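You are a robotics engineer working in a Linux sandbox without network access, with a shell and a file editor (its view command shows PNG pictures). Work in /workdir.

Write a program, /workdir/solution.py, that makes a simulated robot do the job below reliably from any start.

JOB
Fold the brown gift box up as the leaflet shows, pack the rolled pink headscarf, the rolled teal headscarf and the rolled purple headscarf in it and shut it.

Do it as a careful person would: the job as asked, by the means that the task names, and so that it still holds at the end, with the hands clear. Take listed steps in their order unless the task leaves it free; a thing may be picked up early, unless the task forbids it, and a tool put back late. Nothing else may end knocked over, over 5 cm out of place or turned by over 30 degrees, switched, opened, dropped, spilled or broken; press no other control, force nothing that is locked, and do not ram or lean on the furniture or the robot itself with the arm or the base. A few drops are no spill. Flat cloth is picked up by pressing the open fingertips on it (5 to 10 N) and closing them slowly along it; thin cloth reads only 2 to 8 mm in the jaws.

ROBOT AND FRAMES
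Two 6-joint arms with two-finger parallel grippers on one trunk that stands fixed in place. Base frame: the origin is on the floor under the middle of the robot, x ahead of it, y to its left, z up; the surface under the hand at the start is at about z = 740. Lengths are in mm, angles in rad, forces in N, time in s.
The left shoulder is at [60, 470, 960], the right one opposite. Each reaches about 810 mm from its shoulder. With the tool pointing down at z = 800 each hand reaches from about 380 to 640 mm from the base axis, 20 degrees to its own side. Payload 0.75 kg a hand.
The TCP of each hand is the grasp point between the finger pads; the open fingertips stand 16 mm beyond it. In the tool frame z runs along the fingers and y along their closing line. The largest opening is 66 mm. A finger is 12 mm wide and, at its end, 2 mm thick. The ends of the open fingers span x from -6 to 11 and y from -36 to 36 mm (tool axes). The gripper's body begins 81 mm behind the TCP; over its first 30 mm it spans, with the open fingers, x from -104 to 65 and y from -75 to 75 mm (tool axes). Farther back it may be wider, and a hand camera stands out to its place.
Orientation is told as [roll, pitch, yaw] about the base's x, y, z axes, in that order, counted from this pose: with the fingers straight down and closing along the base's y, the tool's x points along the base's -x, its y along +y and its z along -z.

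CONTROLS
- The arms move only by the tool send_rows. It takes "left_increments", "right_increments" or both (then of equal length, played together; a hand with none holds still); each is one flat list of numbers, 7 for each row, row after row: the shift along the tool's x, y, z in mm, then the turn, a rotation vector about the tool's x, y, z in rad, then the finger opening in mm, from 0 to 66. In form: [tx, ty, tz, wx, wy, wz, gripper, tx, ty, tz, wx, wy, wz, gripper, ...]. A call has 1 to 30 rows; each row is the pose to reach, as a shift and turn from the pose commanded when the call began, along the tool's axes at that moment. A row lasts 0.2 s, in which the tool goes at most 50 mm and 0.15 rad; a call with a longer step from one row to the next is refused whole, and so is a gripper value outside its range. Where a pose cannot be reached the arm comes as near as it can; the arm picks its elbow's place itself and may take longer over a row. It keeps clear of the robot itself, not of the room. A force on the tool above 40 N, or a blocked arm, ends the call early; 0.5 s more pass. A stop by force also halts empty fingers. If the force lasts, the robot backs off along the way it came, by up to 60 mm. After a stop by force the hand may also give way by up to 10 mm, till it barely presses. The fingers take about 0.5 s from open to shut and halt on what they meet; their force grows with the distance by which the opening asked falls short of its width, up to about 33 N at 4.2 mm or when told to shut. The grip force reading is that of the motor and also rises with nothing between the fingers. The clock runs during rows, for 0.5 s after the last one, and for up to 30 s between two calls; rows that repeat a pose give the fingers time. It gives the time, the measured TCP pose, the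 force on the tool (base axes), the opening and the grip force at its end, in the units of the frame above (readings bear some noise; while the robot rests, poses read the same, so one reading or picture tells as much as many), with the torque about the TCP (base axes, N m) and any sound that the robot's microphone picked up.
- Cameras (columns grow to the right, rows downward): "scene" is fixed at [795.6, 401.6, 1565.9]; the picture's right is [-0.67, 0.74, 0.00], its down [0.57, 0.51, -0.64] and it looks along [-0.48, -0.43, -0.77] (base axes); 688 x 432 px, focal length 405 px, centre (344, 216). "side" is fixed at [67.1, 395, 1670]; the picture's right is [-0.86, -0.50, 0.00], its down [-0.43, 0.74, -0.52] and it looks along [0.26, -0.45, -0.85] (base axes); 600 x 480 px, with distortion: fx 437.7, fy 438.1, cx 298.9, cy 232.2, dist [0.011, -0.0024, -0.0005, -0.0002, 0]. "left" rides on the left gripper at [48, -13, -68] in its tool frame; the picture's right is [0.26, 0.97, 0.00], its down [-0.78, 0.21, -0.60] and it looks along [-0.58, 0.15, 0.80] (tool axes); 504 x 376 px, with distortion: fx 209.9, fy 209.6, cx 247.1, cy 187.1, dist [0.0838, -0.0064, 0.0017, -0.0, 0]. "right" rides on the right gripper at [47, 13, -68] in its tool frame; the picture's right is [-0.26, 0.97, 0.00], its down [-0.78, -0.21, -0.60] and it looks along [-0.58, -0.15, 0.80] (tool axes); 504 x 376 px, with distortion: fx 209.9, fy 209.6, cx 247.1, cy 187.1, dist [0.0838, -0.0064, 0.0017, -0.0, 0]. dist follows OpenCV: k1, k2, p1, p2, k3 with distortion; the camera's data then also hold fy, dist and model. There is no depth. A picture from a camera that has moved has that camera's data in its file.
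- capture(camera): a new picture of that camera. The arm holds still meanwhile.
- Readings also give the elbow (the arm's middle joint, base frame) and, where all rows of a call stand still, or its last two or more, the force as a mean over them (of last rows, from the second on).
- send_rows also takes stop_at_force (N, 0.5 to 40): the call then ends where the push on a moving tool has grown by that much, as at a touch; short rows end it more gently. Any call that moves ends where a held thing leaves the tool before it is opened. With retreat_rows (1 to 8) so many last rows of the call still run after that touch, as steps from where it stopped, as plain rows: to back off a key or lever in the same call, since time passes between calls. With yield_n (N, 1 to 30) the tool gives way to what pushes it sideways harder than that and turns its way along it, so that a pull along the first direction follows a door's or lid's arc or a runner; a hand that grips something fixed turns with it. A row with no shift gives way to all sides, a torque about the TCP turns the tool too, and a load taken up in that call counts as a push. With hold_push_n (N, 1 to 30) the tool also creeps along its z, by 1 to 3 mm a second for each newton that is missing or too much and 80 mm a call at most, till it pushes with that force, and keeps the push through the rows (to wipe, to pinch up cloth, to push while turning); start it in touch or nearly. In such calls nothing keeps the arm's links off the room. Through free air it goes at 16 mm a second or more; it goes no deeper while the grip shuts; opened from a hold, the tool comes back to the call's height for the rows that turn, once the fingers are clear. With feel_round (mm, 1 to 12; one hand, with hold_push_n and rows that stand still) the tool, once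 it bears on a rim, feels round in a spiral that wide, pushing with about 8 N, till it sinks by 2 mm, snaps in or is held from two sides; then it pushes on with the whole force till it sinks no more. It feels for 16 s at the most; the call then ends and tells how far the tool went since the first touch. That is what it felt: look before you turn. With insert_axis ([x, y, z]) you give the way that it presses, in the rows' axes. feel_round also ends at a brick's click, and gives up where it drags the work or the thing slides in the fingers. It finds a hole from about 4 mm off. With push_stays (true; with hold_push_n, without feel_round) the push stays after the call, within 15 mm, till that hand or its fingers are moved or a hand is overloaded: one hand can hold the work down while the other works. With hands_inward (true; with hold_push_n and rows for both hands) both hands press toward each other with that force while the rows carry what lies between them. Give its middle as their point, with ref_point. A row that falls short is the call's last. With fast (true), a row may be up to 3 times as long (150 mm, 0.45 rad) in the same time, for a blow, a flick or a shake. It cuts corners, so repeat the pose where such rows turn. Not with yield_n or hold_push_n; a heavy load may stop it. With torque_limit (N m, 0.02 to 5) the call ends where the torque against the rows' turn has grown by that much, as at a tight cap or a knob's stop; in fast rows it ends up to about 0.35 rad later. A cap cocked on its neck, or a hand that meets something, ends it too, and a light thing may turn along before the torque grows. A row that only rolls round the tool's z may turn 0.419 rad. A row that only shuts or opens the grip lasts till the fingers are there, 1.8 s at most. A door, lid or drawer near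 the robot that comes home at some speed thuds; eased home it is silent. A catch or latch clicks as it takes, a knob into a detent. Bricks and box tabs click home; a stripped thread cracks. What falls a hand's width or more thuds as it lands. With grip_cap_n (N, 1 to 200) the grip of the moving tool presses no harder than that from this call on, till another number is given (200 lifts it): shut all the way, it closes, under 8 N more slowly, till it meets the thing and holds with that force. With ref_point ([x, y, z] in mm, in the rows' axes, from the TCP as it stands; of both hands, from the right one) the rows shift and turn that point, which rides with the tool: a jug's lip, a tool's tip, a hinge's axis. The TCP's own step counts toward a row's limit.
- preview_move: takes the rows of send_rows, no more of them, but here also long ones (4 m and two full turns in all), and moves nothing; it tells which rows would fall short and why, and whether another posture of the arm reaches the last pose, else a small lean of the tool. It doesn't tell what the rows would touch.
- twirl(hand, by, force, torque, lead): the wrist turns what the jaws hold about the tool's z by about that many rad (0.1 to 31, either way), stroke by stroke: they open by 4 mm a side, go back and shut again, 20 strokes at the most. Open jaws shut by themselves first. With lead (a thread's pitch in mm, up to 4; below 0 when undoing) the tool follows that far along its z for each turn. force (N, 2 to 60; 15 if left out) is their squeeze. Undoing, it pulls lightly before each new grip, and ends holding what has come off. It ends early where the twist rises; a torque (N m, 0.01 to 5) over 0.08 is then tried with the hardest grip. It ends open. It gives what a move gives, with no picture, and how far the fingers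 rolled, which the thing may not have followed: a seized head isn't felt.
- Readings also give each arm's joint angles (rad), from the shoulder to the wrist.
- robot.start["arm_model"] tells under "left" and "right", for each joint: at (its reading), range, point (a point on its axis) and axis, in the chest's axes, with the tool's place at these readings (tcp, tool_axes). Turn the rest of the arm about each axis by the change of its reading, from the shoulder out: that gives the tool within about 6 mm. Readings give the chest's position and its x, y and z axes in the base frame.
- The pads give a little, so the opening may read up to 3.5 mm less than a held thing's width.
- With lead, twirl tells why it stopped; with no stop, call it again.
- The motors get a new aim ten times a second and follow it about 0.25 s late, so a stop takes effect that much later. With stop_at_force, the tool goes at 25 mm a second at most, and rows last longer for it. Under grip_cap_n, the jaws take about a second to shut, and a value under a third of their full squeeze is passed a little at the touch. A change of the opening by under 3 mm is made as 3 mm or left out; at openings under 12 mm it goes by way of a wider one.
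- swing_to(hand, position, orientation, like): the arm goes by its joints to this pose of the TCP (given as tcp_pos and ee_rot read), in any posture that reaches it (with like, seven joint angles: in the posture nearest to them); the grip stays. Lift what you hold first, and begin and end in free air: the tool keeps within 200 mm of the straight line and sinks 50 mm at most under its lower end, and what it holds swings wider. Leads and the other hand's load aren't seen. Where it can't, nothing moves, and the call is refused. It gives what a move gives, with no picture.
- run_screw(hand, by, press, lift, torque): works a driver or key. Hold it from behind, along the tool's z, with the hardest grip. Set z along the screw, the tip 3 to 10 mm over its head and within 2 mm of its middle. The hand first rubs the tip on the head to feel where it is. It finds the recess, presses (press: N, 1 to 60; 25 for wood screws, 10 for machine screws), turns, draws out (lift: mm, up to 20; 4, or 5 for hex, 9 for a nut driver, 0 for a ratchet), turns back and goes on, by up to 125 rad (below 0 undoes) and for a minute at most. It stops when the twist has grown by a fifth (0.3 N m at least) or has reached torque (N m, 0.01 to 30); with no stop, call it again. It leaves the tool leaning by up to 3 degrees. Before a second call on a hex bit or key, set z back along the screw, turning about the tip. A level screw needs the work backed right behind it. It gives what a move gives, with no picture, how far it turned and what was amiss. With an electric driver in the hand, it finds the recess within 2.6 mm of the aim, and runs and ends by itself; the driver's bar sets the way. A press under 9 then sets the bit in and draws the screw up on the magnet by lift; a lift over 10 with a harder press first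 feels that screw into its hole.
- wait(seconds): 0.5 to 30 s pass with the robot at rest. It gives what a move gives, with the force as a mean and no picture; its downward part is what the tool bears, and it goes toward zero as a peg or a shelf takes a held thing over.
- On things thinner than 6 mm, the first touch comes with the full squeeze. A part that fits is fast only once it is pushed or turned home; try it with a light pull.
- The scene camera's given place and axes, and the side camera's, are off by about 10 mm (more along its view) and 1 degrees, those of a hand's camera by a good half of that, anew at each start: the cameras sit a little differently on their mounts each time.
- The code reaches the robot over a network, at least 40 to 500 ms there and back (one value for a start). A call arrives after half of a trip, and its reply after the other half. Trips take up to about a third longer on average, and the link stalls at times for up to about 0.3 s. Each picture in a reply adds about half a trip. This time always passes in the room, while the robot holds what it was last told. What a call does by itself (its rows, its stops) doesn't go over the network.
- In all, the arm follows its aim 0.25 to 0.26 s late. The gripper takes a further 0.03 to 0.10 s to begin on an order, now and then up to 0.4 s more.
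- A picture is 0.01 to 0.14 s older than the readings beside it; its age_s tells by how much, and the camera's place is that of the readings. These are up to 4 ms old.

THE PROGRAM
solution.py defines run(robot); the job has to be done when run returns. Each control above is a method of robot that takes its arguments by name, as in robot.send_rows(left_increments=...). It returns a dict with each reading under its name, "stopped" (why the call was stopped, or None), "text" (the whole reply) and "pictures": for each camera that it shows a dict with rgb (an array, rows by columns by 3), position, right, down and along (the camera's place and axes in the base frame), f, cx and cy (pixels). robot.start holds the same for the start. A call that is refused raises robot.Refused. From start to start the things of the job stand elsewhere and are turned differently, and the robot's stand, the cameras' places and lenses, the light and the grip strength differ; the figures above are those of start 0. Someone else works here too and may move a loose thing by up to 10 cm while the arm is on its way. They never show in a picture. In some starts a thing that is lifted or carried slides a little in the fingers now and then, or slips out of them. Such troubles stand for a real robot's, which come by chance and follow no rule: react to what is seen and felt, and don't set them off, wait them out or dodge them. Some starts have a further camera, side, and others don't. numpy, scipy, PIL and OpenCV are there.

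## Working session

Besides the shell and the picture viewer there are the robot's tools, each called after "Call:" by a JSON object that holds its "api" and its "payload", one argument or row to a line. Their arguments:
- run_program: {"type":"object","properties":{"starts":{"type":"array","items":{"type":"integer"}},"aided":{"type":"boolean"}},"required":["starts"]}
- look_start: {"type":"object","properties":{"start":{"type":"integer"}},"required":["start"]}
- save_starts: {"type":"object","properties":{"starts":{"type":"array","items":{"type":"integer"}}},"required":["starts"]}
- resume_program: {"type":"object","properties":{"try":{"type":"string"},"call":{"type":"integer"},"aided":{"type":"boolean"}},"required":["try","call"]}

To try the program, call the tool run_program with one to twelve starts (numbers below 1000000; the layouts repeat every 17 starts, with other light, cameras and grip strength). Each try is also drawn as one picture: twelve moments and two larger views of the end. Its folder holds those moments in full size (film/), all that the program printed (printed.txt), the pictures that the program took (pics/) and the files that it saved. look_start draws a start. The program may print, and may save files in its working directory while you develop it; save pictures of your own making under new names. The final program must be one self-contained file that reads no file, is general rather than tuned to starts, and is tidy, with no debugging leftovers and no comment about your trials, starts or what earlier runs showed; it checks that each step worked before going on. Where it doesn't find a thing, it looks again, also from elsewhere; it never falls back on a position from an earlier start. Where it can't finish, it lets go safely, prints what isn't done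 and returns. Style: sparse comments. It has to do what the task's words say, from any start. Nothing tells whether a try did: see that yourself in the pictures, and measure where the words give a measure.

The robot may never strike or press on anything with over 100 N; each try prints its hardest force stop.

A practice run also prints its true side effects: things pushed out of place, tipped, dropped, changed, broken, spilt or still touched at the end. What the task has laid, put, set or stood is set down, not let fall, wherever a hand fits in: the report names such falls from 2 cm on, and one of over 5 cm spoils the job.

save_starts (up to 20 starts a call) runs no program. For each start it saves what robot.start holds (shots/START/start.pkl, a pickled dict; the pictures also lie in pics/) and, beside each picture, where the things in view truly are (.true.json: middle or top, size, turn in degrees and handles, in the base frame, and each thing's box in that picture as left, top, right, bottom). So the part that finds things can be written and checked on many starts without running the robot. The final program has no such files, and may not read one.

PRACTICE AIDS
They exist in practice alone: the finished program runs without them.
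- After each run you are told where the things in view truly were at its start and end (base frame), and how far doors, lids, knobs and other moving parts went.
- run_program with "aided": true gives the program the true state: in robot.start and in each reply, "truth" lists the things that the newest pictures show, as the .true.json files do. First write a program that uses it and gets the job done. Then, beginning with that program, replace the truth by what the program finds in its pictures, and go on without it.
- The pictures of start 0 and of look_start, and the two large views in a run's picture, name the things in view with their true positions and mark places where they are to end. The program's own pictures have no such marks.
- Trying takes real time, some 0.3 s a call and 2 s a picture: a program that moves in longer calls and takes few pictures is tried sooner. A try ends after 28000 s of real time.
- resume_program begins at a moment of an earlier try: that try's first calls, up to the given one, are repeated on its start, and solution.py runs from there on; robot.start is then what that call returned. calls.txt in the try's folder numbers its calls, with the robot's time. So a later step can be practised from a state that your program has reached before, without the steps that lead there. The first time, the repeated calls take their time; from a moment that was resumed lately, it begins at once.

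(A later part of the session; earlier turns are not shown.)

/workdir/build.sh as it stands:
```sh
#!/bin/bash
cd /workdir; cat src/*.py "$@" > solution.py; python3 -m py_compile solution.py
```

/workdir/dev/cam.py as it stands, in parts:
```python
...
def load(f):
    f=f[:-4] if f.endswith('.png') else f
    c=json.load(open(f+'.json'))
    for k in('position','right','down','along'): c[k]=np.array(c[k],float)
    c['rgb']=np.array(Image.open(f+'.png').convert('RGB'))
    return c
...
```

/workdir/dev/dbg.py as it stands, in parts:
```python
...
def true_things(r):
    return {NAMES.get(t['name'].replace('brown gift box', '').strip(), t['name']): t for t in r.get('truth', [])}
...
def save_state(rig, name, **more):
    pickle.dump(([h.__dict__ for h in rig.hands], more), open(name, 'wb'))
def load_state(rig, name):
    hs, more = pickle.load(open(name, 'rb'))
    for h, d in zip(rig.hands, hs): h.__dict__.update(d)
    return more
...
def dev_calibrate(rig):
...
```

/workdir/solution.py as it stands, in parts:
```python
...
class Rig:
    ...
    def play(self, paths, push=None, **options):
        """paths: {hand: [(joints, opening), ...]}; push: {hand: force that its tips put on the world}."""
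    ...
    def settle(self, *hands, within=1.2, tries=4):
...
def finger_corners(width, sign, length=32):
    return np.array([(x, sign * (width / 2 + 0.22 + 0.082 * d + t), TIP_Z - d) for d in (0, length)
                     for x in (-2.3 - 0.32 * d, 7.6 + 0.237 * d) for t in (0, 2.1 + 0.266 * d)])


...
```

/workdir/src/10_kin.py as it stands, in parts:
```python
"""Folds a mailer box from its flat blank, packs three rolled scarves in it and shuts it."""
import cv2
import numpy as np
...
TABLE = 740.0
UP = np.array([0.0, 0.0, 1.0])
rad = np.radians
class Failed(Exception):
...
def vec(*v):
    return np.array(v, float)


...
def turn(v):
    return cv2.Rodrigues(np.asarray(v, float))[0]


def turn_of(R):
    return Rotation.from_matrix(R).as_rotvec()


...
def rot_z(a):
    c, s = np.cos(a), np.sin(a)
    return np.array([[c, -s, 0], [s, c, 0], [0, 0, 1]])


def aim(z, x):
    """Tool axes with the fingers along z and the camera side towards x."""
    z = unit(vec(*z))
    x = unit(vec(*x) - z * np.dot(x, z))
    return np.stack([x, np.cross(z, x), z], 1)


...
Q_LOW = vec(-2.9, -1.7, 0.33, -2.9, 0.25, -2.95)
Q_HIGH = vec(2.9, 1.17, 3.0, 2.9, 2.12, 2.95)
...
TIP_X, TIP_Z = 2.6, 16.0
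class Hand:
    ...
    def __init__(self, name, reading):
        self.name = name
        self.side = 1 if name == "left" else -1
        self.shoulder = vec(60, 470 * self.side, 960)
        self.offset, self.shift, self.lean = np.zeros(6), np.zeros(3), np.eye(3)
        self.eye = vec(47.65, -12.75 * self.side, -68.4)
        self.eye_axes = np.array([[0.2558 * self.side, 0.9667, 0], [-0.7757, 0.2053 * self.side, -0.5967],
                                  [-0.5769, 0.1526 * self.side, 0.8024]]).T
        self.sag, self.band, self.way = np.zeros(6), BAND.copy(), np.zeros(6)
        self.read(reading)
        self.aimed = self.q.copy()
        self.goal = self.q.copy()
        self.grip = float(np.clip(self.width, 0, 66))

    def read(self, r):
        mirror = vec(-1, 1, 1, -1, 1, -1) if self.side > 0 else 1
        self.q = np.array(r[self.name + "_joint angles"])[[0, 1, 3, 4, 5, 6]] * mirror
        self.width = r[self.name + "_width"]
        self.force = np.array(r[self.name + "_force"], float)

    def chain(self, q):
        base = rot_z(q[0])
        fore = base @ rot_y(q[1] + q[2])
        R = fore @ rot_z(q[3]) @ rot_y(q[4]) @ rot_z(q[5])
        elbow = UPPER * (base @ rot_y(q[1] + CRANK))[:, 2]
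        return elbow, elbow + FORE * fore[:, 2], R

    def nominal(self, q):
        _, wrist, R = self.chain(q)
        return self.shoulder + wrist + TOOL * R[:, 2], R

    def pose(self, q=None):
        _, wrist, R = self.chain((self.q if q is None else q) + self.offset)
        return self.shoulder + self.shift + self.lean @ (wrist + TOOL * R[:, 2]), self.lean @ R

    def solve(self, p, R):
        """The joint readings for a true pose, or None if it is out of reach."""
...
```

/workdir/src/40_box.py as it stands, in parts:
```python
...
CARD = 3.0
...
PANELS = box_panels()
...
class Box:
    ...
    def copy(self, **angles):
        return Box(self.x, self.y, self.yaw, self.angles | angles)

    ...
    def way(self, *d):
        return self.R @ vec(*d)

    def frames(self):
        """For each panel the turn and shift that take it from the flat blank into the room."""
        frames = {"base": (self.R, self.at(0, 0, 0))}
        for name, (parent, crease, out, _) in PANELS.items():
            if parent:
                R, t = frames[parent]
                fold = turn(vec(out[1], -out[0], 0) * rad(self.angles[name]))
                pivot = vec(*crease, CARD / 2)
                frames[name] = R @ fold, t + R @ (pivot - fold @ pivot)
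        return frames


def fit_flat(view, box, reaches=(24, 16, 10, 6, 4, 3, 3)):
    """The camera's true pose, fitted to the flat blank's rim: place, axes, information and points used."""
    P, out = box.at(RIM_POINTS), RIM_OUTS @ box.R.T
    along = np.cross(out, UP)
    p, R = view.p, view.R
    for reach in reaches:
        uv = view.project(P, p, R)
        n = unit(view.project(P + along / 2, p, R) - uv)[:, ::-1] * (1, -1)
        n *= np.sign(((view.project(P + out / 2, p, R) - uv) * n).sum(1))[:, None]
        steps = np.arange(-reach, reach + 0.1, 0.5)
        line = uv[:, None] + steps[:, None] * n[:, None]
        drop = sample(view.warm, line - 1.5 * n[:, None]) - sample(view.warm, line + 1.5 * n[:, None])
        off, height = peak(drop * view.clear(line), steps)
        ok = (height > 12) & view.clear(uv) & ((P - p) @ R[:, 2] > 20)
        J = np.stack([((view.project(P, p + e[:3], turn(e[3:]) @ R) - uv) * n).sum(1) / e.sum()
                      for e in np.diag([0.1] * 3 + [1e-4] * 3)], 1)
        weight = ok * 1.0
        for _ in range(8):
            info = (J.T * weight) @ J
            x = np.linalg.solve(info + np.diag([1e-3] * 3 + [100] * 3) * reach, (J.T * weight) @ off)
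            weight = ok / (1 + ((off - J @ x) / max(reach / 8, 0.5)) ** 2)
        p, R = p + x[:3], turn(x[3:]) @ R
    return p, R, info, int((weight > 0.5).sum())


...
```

View /tmp/m.png

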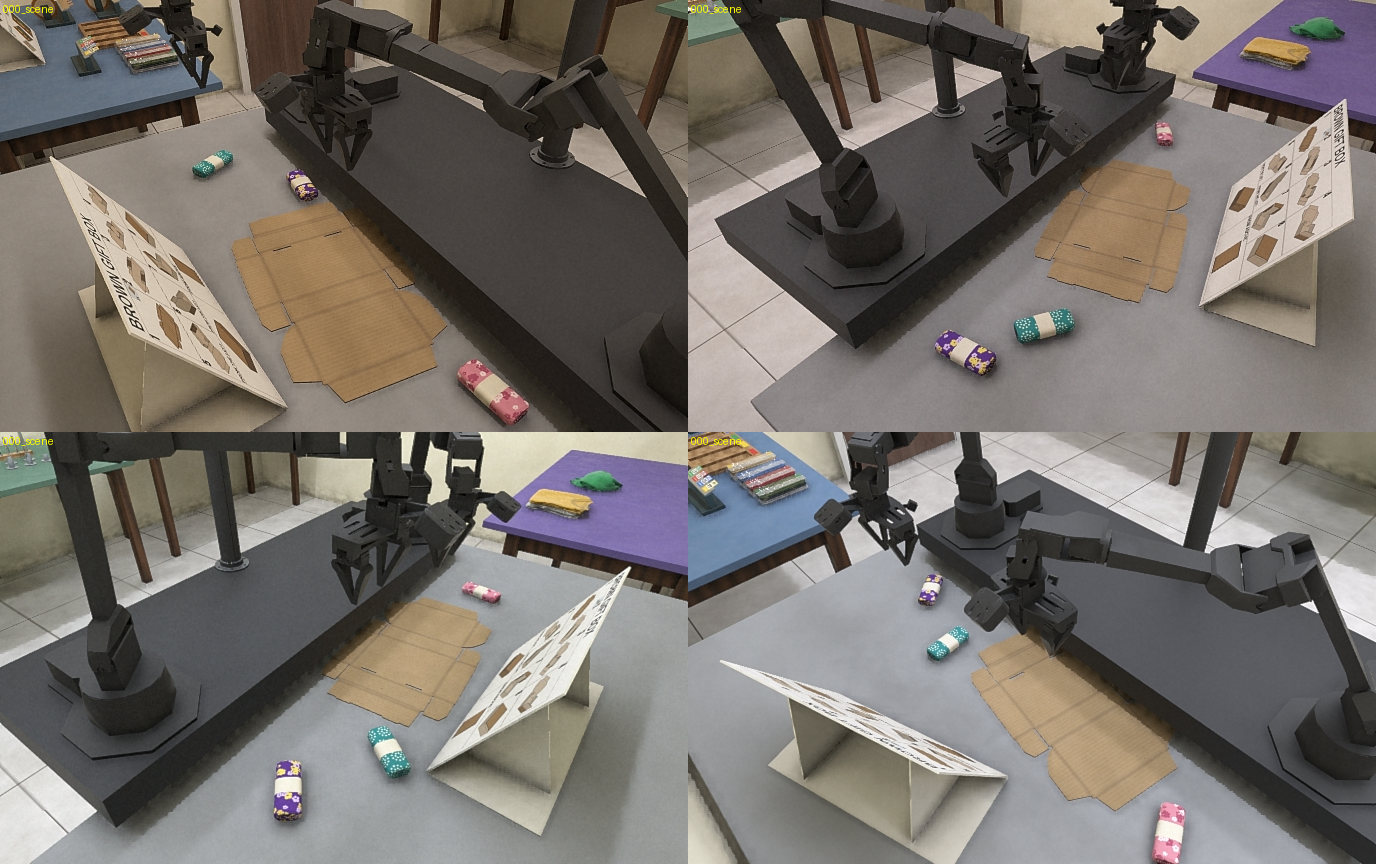

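```bash
cd /workdir
cat > src/45_room.py <<'EOF'


# ---------------------------------------------------------------- clearance

def solid_gap(points, low, high):
    """Signed distance from each point to the nearest of some upright blocks."""
    d = np.maximum(low - points[:, None], points[:, None] - high)
    return (np.linalg.norm(np.maximum(d, 0), axis=2) + np.minimum(d.max(2), 0)).min(1)


def skin(low, high, step=22):
    """Points on a block's edges."""
    axes = [np.linspace(a, b, int((b - a) / step) + 2) for a, b in zip(low, high)]
    grid = np.stack(np.meshgrid(*axes), -1).reshape(-1, 3)
    return grid[((grid == low) | (grid == high)).sum(1) >= 2]


BODY = np.array([[(-104, -75, -135), (65, 75, -81)], [(25, -35, -90), (68, 35, -58)], [(-45, -45, -240), (45, 45, -135)]], float)
BODY_SKIN = np.vstack([skin(*block) for block in BODY])
PLATE = np.array([[(-300, -600, 780), (170, 600, 840)], [(-20, 390, 840), (140, 550, 1000)],
                  [(-20, -550, 840), (140, -390, 1000)]], float)


def finger_blocks(width):
    blocks = []
    for a, b in ((0, 12), (12, 30), (30, 60), (60, 97)):
        inner, outer = width / 2 + 0.082 * a, min(width / 2 + 2.3 + 0.348 * b, 75)
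        x0, x1 = -2.3 - 0.32 * min(b, 70), 7.6 + 0.237 * min(b, 70)
        blocks += [[(x0, inner, TIP_Z - b), (x1, outer, TIP_Z - a)], [(x0, -outer, TIP_Z - b), (x1, -inner, TIP_Z - a)]]
    return np.array(blocks)


class Shape:
    """One arm in one posture, as blocks and as points."""

    def __init__(self, hand, q, width):
        self.p, self.R = hand.pose(q)
        self.blocks = np.vstack([BODY, finger_blocks(width)])
        elbow, wrist, _ = hand.chain(q)
        self.forearm = hand.shoulder + wrist + np.linspace(0, 1, 7)[:, None] * (elbow - wrist)
        self.body = self.p + BODY_SKIN @ self.R.T
        self.fingers = self.p + np.vstack([finger_corners(width, s, d) for s in (-1, 1) for d in (30, 65)]) @ self.R.T

    def gap(self, points):
        points = points[np.linalg.norm(points - self.p + 80 * self.R[:, 2], axis=1) < 230]
        if not len(points):
            return 99.0
        return solid_gap((points - self.p) @ self.R, self.blocks[:, 0], self.blocks[:, 1]).min()

    def gap_to_arm(self, other):
        between = np.linalg.norm(self.forearm[:, None] - other.forearm, axis=2).min() - 90
        return min(self.gap(np.vstack([other.body, other.fingers])), other.gap(np.vstack([self.body, self.fingers])),
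                   self.gap(other.forearm) - 45, other.gap(self.forearm) - 45, between)


class Leaflet:
    """The leaning card on its stand: the middle of its foot, and the way it leans back."""
    WIDTH, DEPTH, HEIGHT, LEAN = 420.0, 193.0, 265.0, rad(35)

    def __init__(self, x, y, yaw):
        self.foot, self.R = vec(x, y, TABLE), rot_z(yaw)

    def gap(self, points):
        x, y, z = ((points - self.foot) @ self.R).T
        d = np.stack([np.maximum(z * np.sin(self.LEAN) - x * np.cos(self.LEAN), x - self.DEPTH - 20),
                      np.abs(y) - self.WIDTH / 2, z - self.HEIGHT], 1)
        return np.linalg.norm(np.maximum(d, 0), axis=1) + np.minimum(d.max(1), 0)


def room_gap(shape, leaflet):
    """How far an arm is from the table, the robot's own stand and the leaflet."""
    points = np.vstack([shape.body, shape.fingers])
    gaps = [shape.body[:, 2].min() - TABLE, solid_gap(points, PLATE[:, 0], PLATE[:, 1]).min(),
            solid_gap(shape.forearm[:4], PLATE[:, 0], PLATE[:, 1]).min() - 40]
    if leaflet:
        gaps += [leaflet.gap(points).min(), leaflet.gap(shape.forearm).min() - 45]
    return min(gaps)


def ease(hand, q):
    """How far a posture is from the ends of the arm's range, about in millimetres."""
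    return min(100 * (q - Q_LOW).min(), 100 * (Q_HIGH - q).min())


def touch_pose(point, R, finger=0, width=0.0):
    """The tool pose that puts a fingertip's lowest corner (finger 0: the point between both) on a point."""
    x = TIP_X - 4.95 * np.clip(R[2, 0] * 10, -1, 1)
    return point - R @ vec(x, finger * (width / 2 + 0.22), TIP_Z), R


def between(a, b, step):
    """Poses from a to b on the straight line, without a."""
    (p0, R0), (p1, R1) = a, b
    r = turn_of(R0.T @ R1)
    n = int(np.ceil(max(np.linalg.norm(p1 - p0) / step, np.linalg.norm(r) * 300 / step, 1)))
    return [(p0 + (p1 - p0) * t, R0 @ turn(r * t)) for t in np.arange(1, n + 1) / n]


def joint_line(a, b, step=0.09):
    n = int(np.ceil(max(np.abs((b - a) * (1.3, 1.3, 1.3, 0.8, 0.8, 0.7)).max() / step, 1)))
    return [a + (b - a) * t for t in np.arange(1, n + 1) / n]


def raised(pose, by):
    return pose[0] + by * UP, pose[1]
EOF
python3 - <<'EOF'
import re
s=open('/workdir/src/40_box.py').read()
s=s.replace('''def fit_flat(view''','''def panel_points(outline, step=10):
    corners = np.array(outline, np.float32)
    axes = [np.linspace(a, b, int((b - a) / step) + 2) for a, b in zip(corners.min(0), corners.max(0))]
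    grid = [(x, y) for x in axes[0] for y in axes[1] if cv2.pointPolygonTest(corners, (x, y), True) > -0.1]
    return np.array([(x, y, CARD / 2) for x, y in grid + outline])


PANEL_POINTS = {name: panel_points(panel[3]) for name, panel in PANELS.items()}


def fit_flat(view''')
s=s.replace('''        return frames

''','''        return frames

    def points(self, names=PANELS):
        frames = self.frames()
        return np.vstack([PANEL_POINTS[n] @ frames[n][0].T + frames[n][1] for n in names])

''',1)
open('/workdir/src/40_box.py','w').write(s)
EOF
cat > src/50_moves.py <<'EOF'


# ---------------------------------------------------------------- moving about

class Mover(Rig):
    """Moves the hands round what is on the table."""

    def __init__(self, robot):
        super().__init__(robot)
        self.box, self.leaflet, self.scarves = None, None, {}

    def things(self):
        clouds = [s.points() for s in self.scarves.values() if s] + ([self.box.points()] if self.box else [])
        return np.vstack(clouds + [np.zeros((1, 3))])

    def shape(self, hand):
        return Shape(hand, hand.goal, hand.grip)

    def joints(self, hand, poses):
        path = [hand.solve(*pose) for pose in poses]
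        if any(q is None for q in path) or any(np.abs(a - b).max() > 1.2 for a, b in zip(path, path[1:])):
            return None
        return path

    def follow(self, hand, poses, grip=None, push=None, **options):
        path = self.joints(hand, poses)
        if path is None:
            raise Failed(f"the {hand.name} hand can't reach")
        grips = np.broadcast_to(hand.grip if grip is None else grip, len(path))
        return self.play({hand: list(zip(path, grips))}, None if push is None else {hand: push}, **options)

    def slide(self, hand, pose, grip=None, step=25, **options):
        return self.follow(hand, between(hand.pose(hand.goal), pose, step), grip, **options)

    def route(self, hand, q, width, carried=None):
        """The clearest of some ways to a posture: straight there, or up, across and down."""
        things, other = self.things(), self.shape(self.other(hand))
        ends = hand.pose(hand.goal), hand.pose(q)

        def gap(q):
            s = Shape(hand, q, width)
            return min(room_gap(s, self.leaflet), s.gap(things), s.gap_to_arm(other), s.fingers[:, 2].min() - TABLE)

        def way_up(pose, q, height, back):
            top = pose[0] - back * pose[1][:, 2] * (1, 1, 0) + UP * max(height - pose[0][2], 0), pose[1]
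            path = [q]
            for step in between(pose, top, 25):
                if (nxt := hand.solve(*step)) is None or np.abs(nxt - path[-1]).max() > 0.5:
                    break
                path.append(nxt)
            return path

        best = None
        first, last = gap(hand.goal), gap(q)
        for height, back, home in [(0, 0, False)] + [(TABLE + h, b, home) for home in (False, True)
                                                     for h in (70, 120, 190, 270) for b in (0, h)]:
            up, down = way_up(ends[0], hand.goal, height, back), way_up(ends[1], q, height, back)
            stops = [up[-1]] + [self.home(hand)] * home + [down[-1]]
            path = up[1:] + [x for a, b in zip(stops, stops[1:]) for x in joint_line(a, b)] + down[-2::-1]
            places = np.array([hand.pose(x)[0] for x in path])
            need = np.minimum(20, np.minimum(first + 0.1 * np.linalg.norm(places - ends[0][0], axis=1),
                                             last + 0.1 * np.linalg.norm(places - ends[1][0], axis=1)) - 2)
            spare = min(gap(x) - n for x, n in zip(path, need))
            if best is None or spare > best[0]:
                best = spare, path
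            if spare >= 0:
                break
        return best

    def go(self, hand, q, grip=None):
        grip = hand.grip if grip is None else grip
        spare, path = self.route(hand, q, max(grip, hand.grip))
        other = self.other(hand)
        if spare < 0 and not other.holding and np.abs(other.goal - self.home(other)).max() > 0.1:
            self.play({other: [(x, other.grip) for x in self.route(other, self.home(other), other.grip)[1]]})
            spare, path = self.route(hand, q, max(grip, hand.grip))
        if spare < -15:
            raise Failed(f"no free way for the {hand.name} hand")
        return self.play({hand: [(x, grip) for x in path]})

    def home(self, hand):
        return hand.solve(vec(290, 370 * hand.side, 990), aim(-UP, (-1, 0, 0)))

    def park(self, *hands):
        for hand in hands:
            self.go(hand, self.home(hand))

    def margin(self, hand, poses, width, others=()):
        """The least room that the hand has in these poses, or -99 if it can't take them."""
        path = self.joints(hand, poses)
        if path is None:
            return -99.0, []
        shapes = [Shape(hand, q, w) for q, w in zip(path, np.broadcast_to(width, len(path)))]
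        gaps = [room_gap(s, self.leaflet) for s in shapes] + [ease(hand, q) + 10 for q in path]
        return min(gaps + [s.gap_to_arm(o) - 5 for s in shapes for o in others]), shapes

    def press(self, hand, force):
        """Leans the tips on what they touch; returns the push that the joints are told."""
        push = force * 0.8
        for _ in range(3):
            self.play({hand: [(hand.goal, hand.grip)] * 2}, {hand: push})
            lack = force + hand.force
            if np.linalg.norm(lack) < 0.2 * np.linalg.norm(force) + 1:
                break
            push = push + 0.7 * lack
        return push

    def lift(self, hand, by=25, grip=None):
        hand.goal, hand.holding = hand.q.copy(), False
        self.play({hand: [(hand.goal, hand.grip)]}, {hand: np.zeros(3)})
        self.slide(hand, raised(hand.pose(), by), grip, step=10)
EOF
sed -i 's/        self.grip = float(np.clip(self.width, 0, 66))/        self.grip, self.holding = float(np.clip(self.width, 0, 66)), False/' src/10_kin.py
cat > src/60_fold.py <<'EOF'


# ---------------------------------------------------------------- folding

class Crease:
    """A crease whose inner panel lies on the table, seen in section: u outward from it, z up from the table."""

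    def __init__(self, box, name):
        _, point, out, outline = PANELS[name]
        self.out, self.along = box.way(*out, 0), box.way(out[1], -out[0], 0)
        reach = (np.array(outline) - point) @ out
        self.width = reach.max()
        rim = np.array(outline)[reach > self.width - 0.1] @ (out[1], -out[0])
        self.middle = box.at(*point, 0) + self.along * (rim.max() + rim.min()) / 2
        self.half = (rim.max() - rim.min()) / 2

    def at(self, u, z, spot):
        return self.middle + self.out * u + UP * z + self.along * spot

    def on_panel(self, angle, r, off=0.0):
        """A point r from the crease and off behind the panel's outer face."""
        c, s = np.cos(rad(angle)), np.sin(rad(angle))
        return r * c + (CARD / 2 + off) * s, CARD / 2 + r * s - (CARD / 2 + off) * c

    def axes(self, roll, lean, flip):
        """Jaws across the crease; the wrist lies outward by roll and along the crease by lean."""
        back = np.cos(rad(lean)) * (np.cos(rad(roll)) * UP + np.sin(rad(roll)) * self.out) + np.sin(rad(lean)) * self.along
        across = np.cos(rad(roll)) * self.out - np.sin(rad(roll)) * UP
        return aim(-back, np.cross(across * flip, -back))


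class Folder(Mover):
    def pinch_poses(self, crease, spot, lean, flip, angles):
        """One tip bears on the card inside the crease, the other takes the panel's edge up by friction."""
        poses, inner = [], vec(crease.width - 60, CARD)
        for angle in angles:
            across = vec(*crease.on_panel(angle, crease.width)) - inner
            R = crease.axes(-np.degrees(np.arctan2(across[1] + 0.6, across[0])), lean, flip)
            poses.append(touch_pose(crease.at(*inner, spot), R, -flip, np.linalg.norm(across)))
        return poses

    def plan_pinch(self, crease):
        best = -50, None
        for hand, flip, lean, spot in product(self.hands, (1, -1), (0, 12, -12, 24, -24, 35, -35), (0, 0.6, -0.6)):
            spot *= crease.half
            poses = self.pinch_poses(crease, spot, lean, flip, (0, 20, 42))
            room, _ = self.margin(hand, [raised(poses[0], 30)] + poses, 66)
            score = min(room, 25) - abs(lean) / 8 - abs(spot) / 40
            if score > best[0]:
                best = score, (hand, spot, lean, flip)
        return best

    def pinch(self, name, cap=6, press=9, top=42):
        crease = Crease(self.box, name)
        score, (hand, *how) = self.plan_pinch(crease)
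        poses = self.pinch_poses(crease, *how, np.linspace(0, top, 9))
        start = poses[0][0] + crease.out * 1.5, poses[0][1]
        self.go(hand, hand.solve(*raised(start, 20)), 66)
        self.slide(hand, raised(start, 4), step=8)
        self.settle(hand)
        self.slide(hand, start)
        push = self.press(hand, -UP * press)
        self.debug(f"pinch {name} {hand.name} {np.round(how)} {score:.0f} down", hand, crease)
        self.follow(hand, poses[:1] * 6, 0, push, grip_cap_n=cap)
        self.debug("shut", hand, crease)
        self.follow(hand, poses, 0, push)
        self.debug("up", hand, crease)
        self.follow(hand, poses[-1:] * 3, 66, push, grip_cap_n=200)
        self.lift(hand, 30)
        self.debug("rest", hand, crease)
EOF
sed -i 's/^import cv2$/from itertools import product\n\nimport cv2/' src/10_kin.py
cat >> dev/dbg.py <<'EOF'
def true_box(T):
    ang = {k: t['now'] for k, t in T.items() if 'now' in t}
    b = T['base']; return ang, b
def dev_locate(job, cams=('scene',)):
    T = {}
    for c in cams: T |= true_things(job.robot.capture(camera=c))
    job.box.angles.update({k: t['now'] for k, t in T.items() if 'now' in t})
    names = [k for k in T if k in PANELS and k != 'base' and PANELS[k][0] == 'base'] 
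    def err(x):
        b = Box(*x, job.box.angles); e = []
        if 'base' in T: e += [b.x - T['base']['centre'][0], b.y - T['base']['centre'][1], np.degrees(b.yaw) - T['base']['yaw']]
        for k in T:
            if k in ('side+', 'side-', 'front', 'back'): e += list(b.at(*PANELS[k][1], 0)[:2] - T[k]['pivot'][:2])
        return e + [(x[0] - job.box.x) * 1e-3, (x[1] - job.box.y) * 1e-3, x[2] - job.box.yaw]
    x = least_squares(err, [job.box.x, job.box.y, job.box.yaw]).x + job.gauge
    job.box.x, job.box.y, job.box.yaw = x
    return T
def _debug(job, tag, hand=None, crease=None, cams=None):
    s = tag
    if hand:
        p, R = hand.pose()
        if crease:
            tips = [touch_pose(p * 0, R, f, hand.width)[0] for f in (1, -1)]
            s += ' tips ' + str(np.array(sorted([((p - t - crease.middle) @ crease.out, (p - t)[2] - TABLE) for t in tips])).ravel())
        s += f' w{hand.width:.1f} F{hand.force}'
    T = {}
    for c in cams or ((hand.name,) if hand else ('scene',)): T |= true_things(job.robot.capture(camera=c))
    b = T.get('base', {}); last = job.__dict__.setdefault('last', {})
    now = {k: t['now'] for k, t in T.items() if 'now' in t and abs(t['now'] - last.get(k, 0)) > .9}; last.update(now)
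    print(s, b.get('centre'), b.get('yaw'), b.get('tilt') or '', now)
Mover.debug = _debug
def save_job(job, name='state.pkl'):
    save_state(job, name, box=vars(job.box), gauge=job.gauge, last=job.__dict__.get('last', {}), leaflet=job.leaflet and (*job.leaflet.foot[:2], np.arctan2(job.leaflet.R[1, 0], job.leaflet.R[0, 0])))
def load_job(job, name):
    m = load_state(job, name); job.box = Box(**m['box']); job.gauge = m['gauge']; job.last = m['last']
    job.leaflet = m['leaflet'] and Leaflet(*m['leaflet'])
def dev_start(job):
    b = true_things(job.robot.start)['base']; job.box = dev_calibrate(job); job.gauge = np.zeros(3)
    mine = job.box.copy(); dev_locate(job); job.gauge = vec(mine.x - job.box.x, mine.y - job.box.y, mine.yaw - job.box.yaw); job.box = mine
    job.park(job.right, job.left)
EOF
cat > dev/exp.py <<'EOF'
def run(robot):
    job = Folder(robot); dev_start(job); save_job(job, 'cal.pkl'); print('cal at', robot.wait(seconds=.5)['time'])
    H = job.right
    for x in (260, 250, 240, 230):
        for w in (66, 30):
            p0, R0 = H.nominal(H.aimed); p, R = vec(x, -250, 756), aim(-UP, (0, -1, 0))
            rows = [*(R0.T @ (p + 120 * UP - p0)), *turn_of(R0.T @ R), w, *(R0.T @ (p - p0)), *turn_of(R0.T @ R), w]
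            print(x, w, robot.preview_move(right_increments=[float(v) for v in rows])['text'][:200].replace('\n', '|'))
    for name, cap, press in (('side-', 6, 9), ('side+', 4, 9), ('flap', 8, 12), ('wing+', 6, 6), ('wing-', 10, 12), ('inner', 6, 9)):
        dev_locate(job); job.pinch(name, cap, press)
    job.park(job.right, job.left); dev_locate(job); save_job(job)
EOF
./build.sh dev/dbg.py dev/exp.py; python3 - <<'EOF'
import runpy,pickle,time,numpy as np
S=runpy.run_path('/workdir/solution.py');globals().update(S)
class F: start=pickle.load(open('/workdir/shots/4/start.pkl','rb'))
job=Folder(F); job.box=Box(406,-44,0)
for n in ('side-','side+','flap','wing+','wing-','inner'):
    t=time.time();s,b=job.plan_pinch(Crease(job.box,n));print(n,s,b and (b[0].name,b[1:]),time.time()-t)
    h=b[0];q=h.solve(*raised(job.pinch_poses(Crease(job.box,n),*b[1:],[0])[0],20));h.goal=job.home(h);o=job.other(h);o.goal=job.home(o);t=time.time();r=job.route(h,q,66);print(r[0],len(r[1]),time.time()-t)
EOF
```

```text
side- 25.0 ('right', (np.float64(0.0), 0, 1)) 0.0802605152130127
2.0 17 0.016921281814575195
side+ 14.437914506741148 ('right', (np.float64(40.8), 12, 1)) 0.03404116630554199
1.9999999999997655 23 0.018245935440063477
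flap 25.0 ('left', (np.float64(0.0), 0, 1)) 0.08103442192077637
2.0 15 0.011302471160888672
wing+ 25.0 ('left', (np.float64(0.0), 0, 1)) 0.054375410079956055
2.0 21 0.015147686004638672
wing- 25.0 ('left', (np.float64(0.0), 0, 1)) 0.09327077865600586
2.0 19 0.018152952194213867
inner 25.0 ('right', (np.float64(0.0), 0, 1)) 0.07521367073059082
2.0 25 0.02182483673095703
```

Call:
{"api": "run_program", "payload": {
  "starts": [4],
  "aided": true
}}

```text
start 4: the program ran to its end; ended at 190 s after 151 calls; force stops 0; side effects: none; picture: runs/017_start4/film.png
truly, at the start (base frame, mm): brown gift box middle [401.0, -42.0, 741.0], turned 0.0 degrees; rolled pink headscarf middle [529.0, 325.0, 752.0], turned 117.0 degrees; brown gift box inside top [401.0, -40.0, 743.0], turned 0.0 degrees; rolled teal headscarf middle [333.0, -296.0, 752.0], turned -114.0 degrees; rolled purple headscarf middle [509.0, -291.0, 752.0], turned -111.0 degrees; brown gift box left back ear middle [280.0, 53.0, 741.0], turned to 0.0 degrees (shut 90.0, open 0.0); brown gift box left lid wing middle [290.0, 147.0, 741.0], turned to 0.0 degrees (shut 90.0, open 0.0); brown gift box inner wall middle [401.0, -192.0, 741.0], turned to -0.0 degrees (shut 90.0, open 0.0); brown gift box wall top middle [401.0, -165.0, 741.0], turned to -0.0 degrees (shut 90.0, open 0.0); brown gift box left side middle [280.0, -42.0, 741.0], turned to 0.0 degrees (shut 90.0, open 0.0); brown gift box front wall middle [401.0, -137.0, 741.0], turned to -0.0 degrees (shut 90.0, open 0.0); brown gift box back wall middle [401.0, 54.0, 741.0], turned to -0.0 degrees (shut 90.0, open 0.0); brown gift box left front ear middle [281.0, -139.0, 741.0], turned to -0.0 degrees (shut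 90.0, open 0.0); brown gift box lid middle [400.0, 145.0, 741.0], turned to -0.0 degrees (shut 90.0, open 0.0); brown gift box lid flap middle [400.0, 231.0, 741.0], turned to 0.0 degrees (shut 90.0, open 0.0); brown gift box right front ear middle [522.0, -139.0, 741.0], turned to -0.0 degrees (shut 90.0, open 0.0)
truly, at the end (base frame, mm): brown gift box middle [400.0, -38.0, 742.0], turned 0.0 degrees; rolled pink headscarf middle [529.0, 325.0, 752.0], turned 117.0 degrees; brown gift box inside top [400.0, -36.0, 743.0], turned 0.0 degrees; rolled teal headscarf middle [333.0, -296.0, 752.0], turned -114.0 degrees; rolled purple headscarf middle [509.0, -291.0, 752.0], turned -111.0 degrees; brown gift box lid flap middle [402.0, 234.0, 748.0], turned to 17.7 degrees (shut 90.0, open 0.0); brown gift box inner wall middle [399.0, -188.0, 744.0], turned to -1.3 degrees (shut 90.0, open 0.0); brown gift box left lid wing middle [292.0, 152.0, 747.0], turned to 16.9 degrees (shut 90.0, open 0.0); brown gift box left front ear middle [279.0, -134.0, 742.0], turned to 0.0 degrees (shut 90.0, open 0.0); brown gift box wall top middle [399.0, -161.0, 742.0], turned to 5.9 degrees (shut 90.0, open 0.0); brown gift box lid middle [401.0, 149.0, 741.0], turned to 0.0 degrees (shut 90.0, open 0.0); brown gift box front wall middle [399.0, -133.0, 742.0], turned to -0.0 degrees (shut 90.0, open 0.0); brown gift box left back ear middle [280.0, 58.0, 742.0], turned to 0.0 degrees (shut 90.0, open 0.0); brown gift box right lid wing middle [511.0, 151.0, 742.0], turned to 0.0 degrees (shut 90.0, open 0.0); brown gift box left side middle [279.0, -37.0, 742.0], turned to 0.1 degrees (shut 90.0, open 0.0); brown gift box right front ear middle [520.0, -136.0, 742.0], turned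 to 0.0 degrees (shut 90.0, open 0.0)
truly, parts that move: brown gift box left back ear turns from 90 (shut) to 0 (open) degrees: 0 at the start, 0 to 0 on the way, 0 at the end; brown gift box left lid wing turns from 90 (shut) to 0 (open) degrees: 0 at the start, 0 to 43.7 on the way, 16.9 at the end; brown gift box inner wall turns from 90 (shut) to 0 (open) degrees: -0 at the start, -1.3 to 14.5 on the way, -1.3 at the end; brown gift box wall top turns from 90 (shut) to 0 (open) degrees: -0 at the start, -0 to 24.4 on the way, 5.9 at the end; brown gift box left side turns from 90 (shut) to 0 (open) degrees: 0 at the start, 0 to 0.1 on the way, 0.1 at the end; brown gift box front wall turns from 90 (shut) to 0 (open) degrees: -0 at the start, -0.1 to -0 on the way, -0 at the end; brown gift box back wall turns from 90 (shut) to 0 (open) degrees: -0 at the start, -0.1 to -0 on the way, -0 at the end; brown gift box left front ear turns from 90 (shut) to 0 (open) degrees: -0 at the start, -0 to -0 on the way, 0 at the end
ches the last pose from here; it does with the tool turned by [-0.192,
pinch side- right [0. 0. 1.] 25 down tips [-13.3   4.   53.2   1.3] w66.1 F[ 0.2  0.2 10.7] [401.0, -41.0, 741.0] 0.0  {}
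shut tips [-12.3   3.7  48.3   1.2] w60.2 F[-1.4 -2.7 10.2] [400.0, -42.0, 741.0] 0.0  {}
up tips [-2.2  5.6 22.3 21.1] w28.6 F[-1.  -2.6  1.3] [396.0, -44.0, 742.0] 0.0  {}
rest tips [-13.1  35.9  42.3  71.6] w65.5 F[-0.4 -0.2 -1.9] [405.0, -38.0, 742.0] 0.0  {}
pinch side+ right [41. 12.  1.] 9 down tips [-13.4   2.2  52.8  -0.4] w65.8 F[ 2.5  1.5 14.1] [405.0, -38.0, 741.0] 0.0  {}
shut tips [-8.7  3.  49.9  1.3] w58.2 F[2.4 2.4 6.3] [406.0, -38.0, 742.0] 0.0  {}
up tips [-5.4  3.8 24.4 21.9] w34.4 F[ 2.7  3.3 -0.3] [409.0, -39.0, 742.0] 0.0  {}
rest tips [-15.5  35.7  41.1  70.6] w66.1 F[ 2.4  3.4 -2.3] [402.0, -38.0, 742.0] -1.0  {}
pinch flap left [0. 0. 1.] 25 down tips [-22.8   2.6  43.7  -0.2] w66.1 F[ 0.7 -0.3 10.4] [402.0, -38.0, 742.0] -1.0  {}
shut tips [-22.    3.1  40.6   0.8] w62.2 F[-1.1  1.8 10. ] [402.0, -37.0, 742.0] -1.0  {}
up tips [-21.4   3.7  29.5  28.9] w56.3 F[-1.4  3.6 13. ] [402.0, -37.0, 742.0] -1.0  {'flap': 45.1}
rest tips [-21.7  36.1  37.8  65.9] w66.1 F[-0.5 -0.1 -1.5] [402.0, -38.0, 742.0] -1.0  {'flap': 17.8}
pinch wing+ left [0. 0. 1.] 25 down tips [-22.    3.5  44.2   0.6] w65.8 F[-1.6  2.   3.1] [402.0, -38.0, 742.0] -1.0  {}
shut tips [-19.7   3.1  40.3   0.5] w59.6 F[ 2.7 -2.4  6.5] [402.0, -38.0, 742.0] -1.0  {}
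up tips [-16.4   3.8  17.8  20.1] w37.5 F[ 1.2 -1.9  2.7] [404.0, -38.0, 742.0] -1.0  {}
rest tips [-23.8  34.4  35.5  63.2] w65.5 F[ 0.9 -0.3 -1.4] [400.0, -37.0, 742.0] 0.0  {}
pinch wing- left [0. 0. 1.] 25 down tips [-20.9   2.4  44.9  -0.3] w65.5 F[-1.   1.3 16.2] [400.0, -37.0, 742.0] 0.0  {}
shut tips [-20.2   2.8  40.4   0.3] w60.2 F[-2.2  1.7 12.9] [400.0, -37.0, 742.0] 0.0  {}
up tips [-19.9   3.4  30.   28. ] w55.2 F[-2.8  3.8 20.2] [400.0, -37.0, 742.0] 0.0  {'wing-': 43.7}
rest tips [-18.3  30.1  40.8  60.8] w66.1 F[-1.5  0.8 -2.1] [400.0, -37.0, 742.0] 0.0  {'wing-': 16.9}
pinch inner right [0. 0. 1.] 25 down tips [-16.    3.4  50.4   0.6] w66.1 F[0.7 0.7 8.8] [400.0, -37.0, 742.0] 0.0  {}
shut tips [-14.4   3.2  45.4   0.7] w59.4 F[-1.6 -1.2 16.5] [400.0, -38.0, 742.0] 0.0  {}
up tips [-14.8   3.9  34.6  32.5] w56.6 F[-1.8 -1.5 17.4] [400.0, -38.0, 742.0] 0.0  {'inner': 14.5, 'top': 24.4}
rest tips [-14.   30.3  42.5  64.7] w65.8 F[ 0.   0.1 -1.9] [400.0, -38.0, 742.0] 0.0  {'inner': -1.3, 'top': 5.9}
```

```bash
cd /workdir && head -14 runs/017_start4/printed.txt | cut -c1-260; grep -n "wait\|preview" runs/017_start4/calls.txt | head -3
```

```text
no right -0.6
calib [0.4 0.5 1.  0.9 0.6 0.6 0.5 0.5 0.9] 6.237468471102716 -3.05185289988507 0.07099264689619172
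[  7.6  -2.7  -0.3 -35.7 -22.7 -16.3] [ 2.8  0.1 -0.2] [  5.8   0.8   2.2 -11.1  -1.8  10. ]
[ -2.3  -1.6   6.8 -11.2 -42.6  -3.1] [-3.  -0.  -0.2] [-2.3  6.6 -2.6 -7.6  1.1  1.2]
cal at 46.7
260 66 every row is in reach
260 30 every row is in reach
250 66 every row is in reach
250 30 every row is in reach
240 66 every row is in reach
240 30 every row is in reach
230 66 right hand would fall short: row 2 (row 2: the arm would meet the robot's body; short by 40.0 mm and 0.0 rad; no clear posture reaches the last pose from here; it does with the tool turned by [-0.192,
230 30 right hand would fall short: row 2 (row 2: the arm would meet the robot's body; short by 40.0 mm and 0.0 rad; no clear posture reaches the last pose from here; it does with the tool turned by [-0.192,
pinch side- right [0. 0. 1.] 25 down tips [-13.3   4.   53.2   1.3] w66.1 F[ 0.2  0.2 10.7] [401.0, -41.0, 741.0] 0.0  {}
25:25 46.7 s wait
26:26 46.8 s preview_move
27:27 46.8 s preview_move
```

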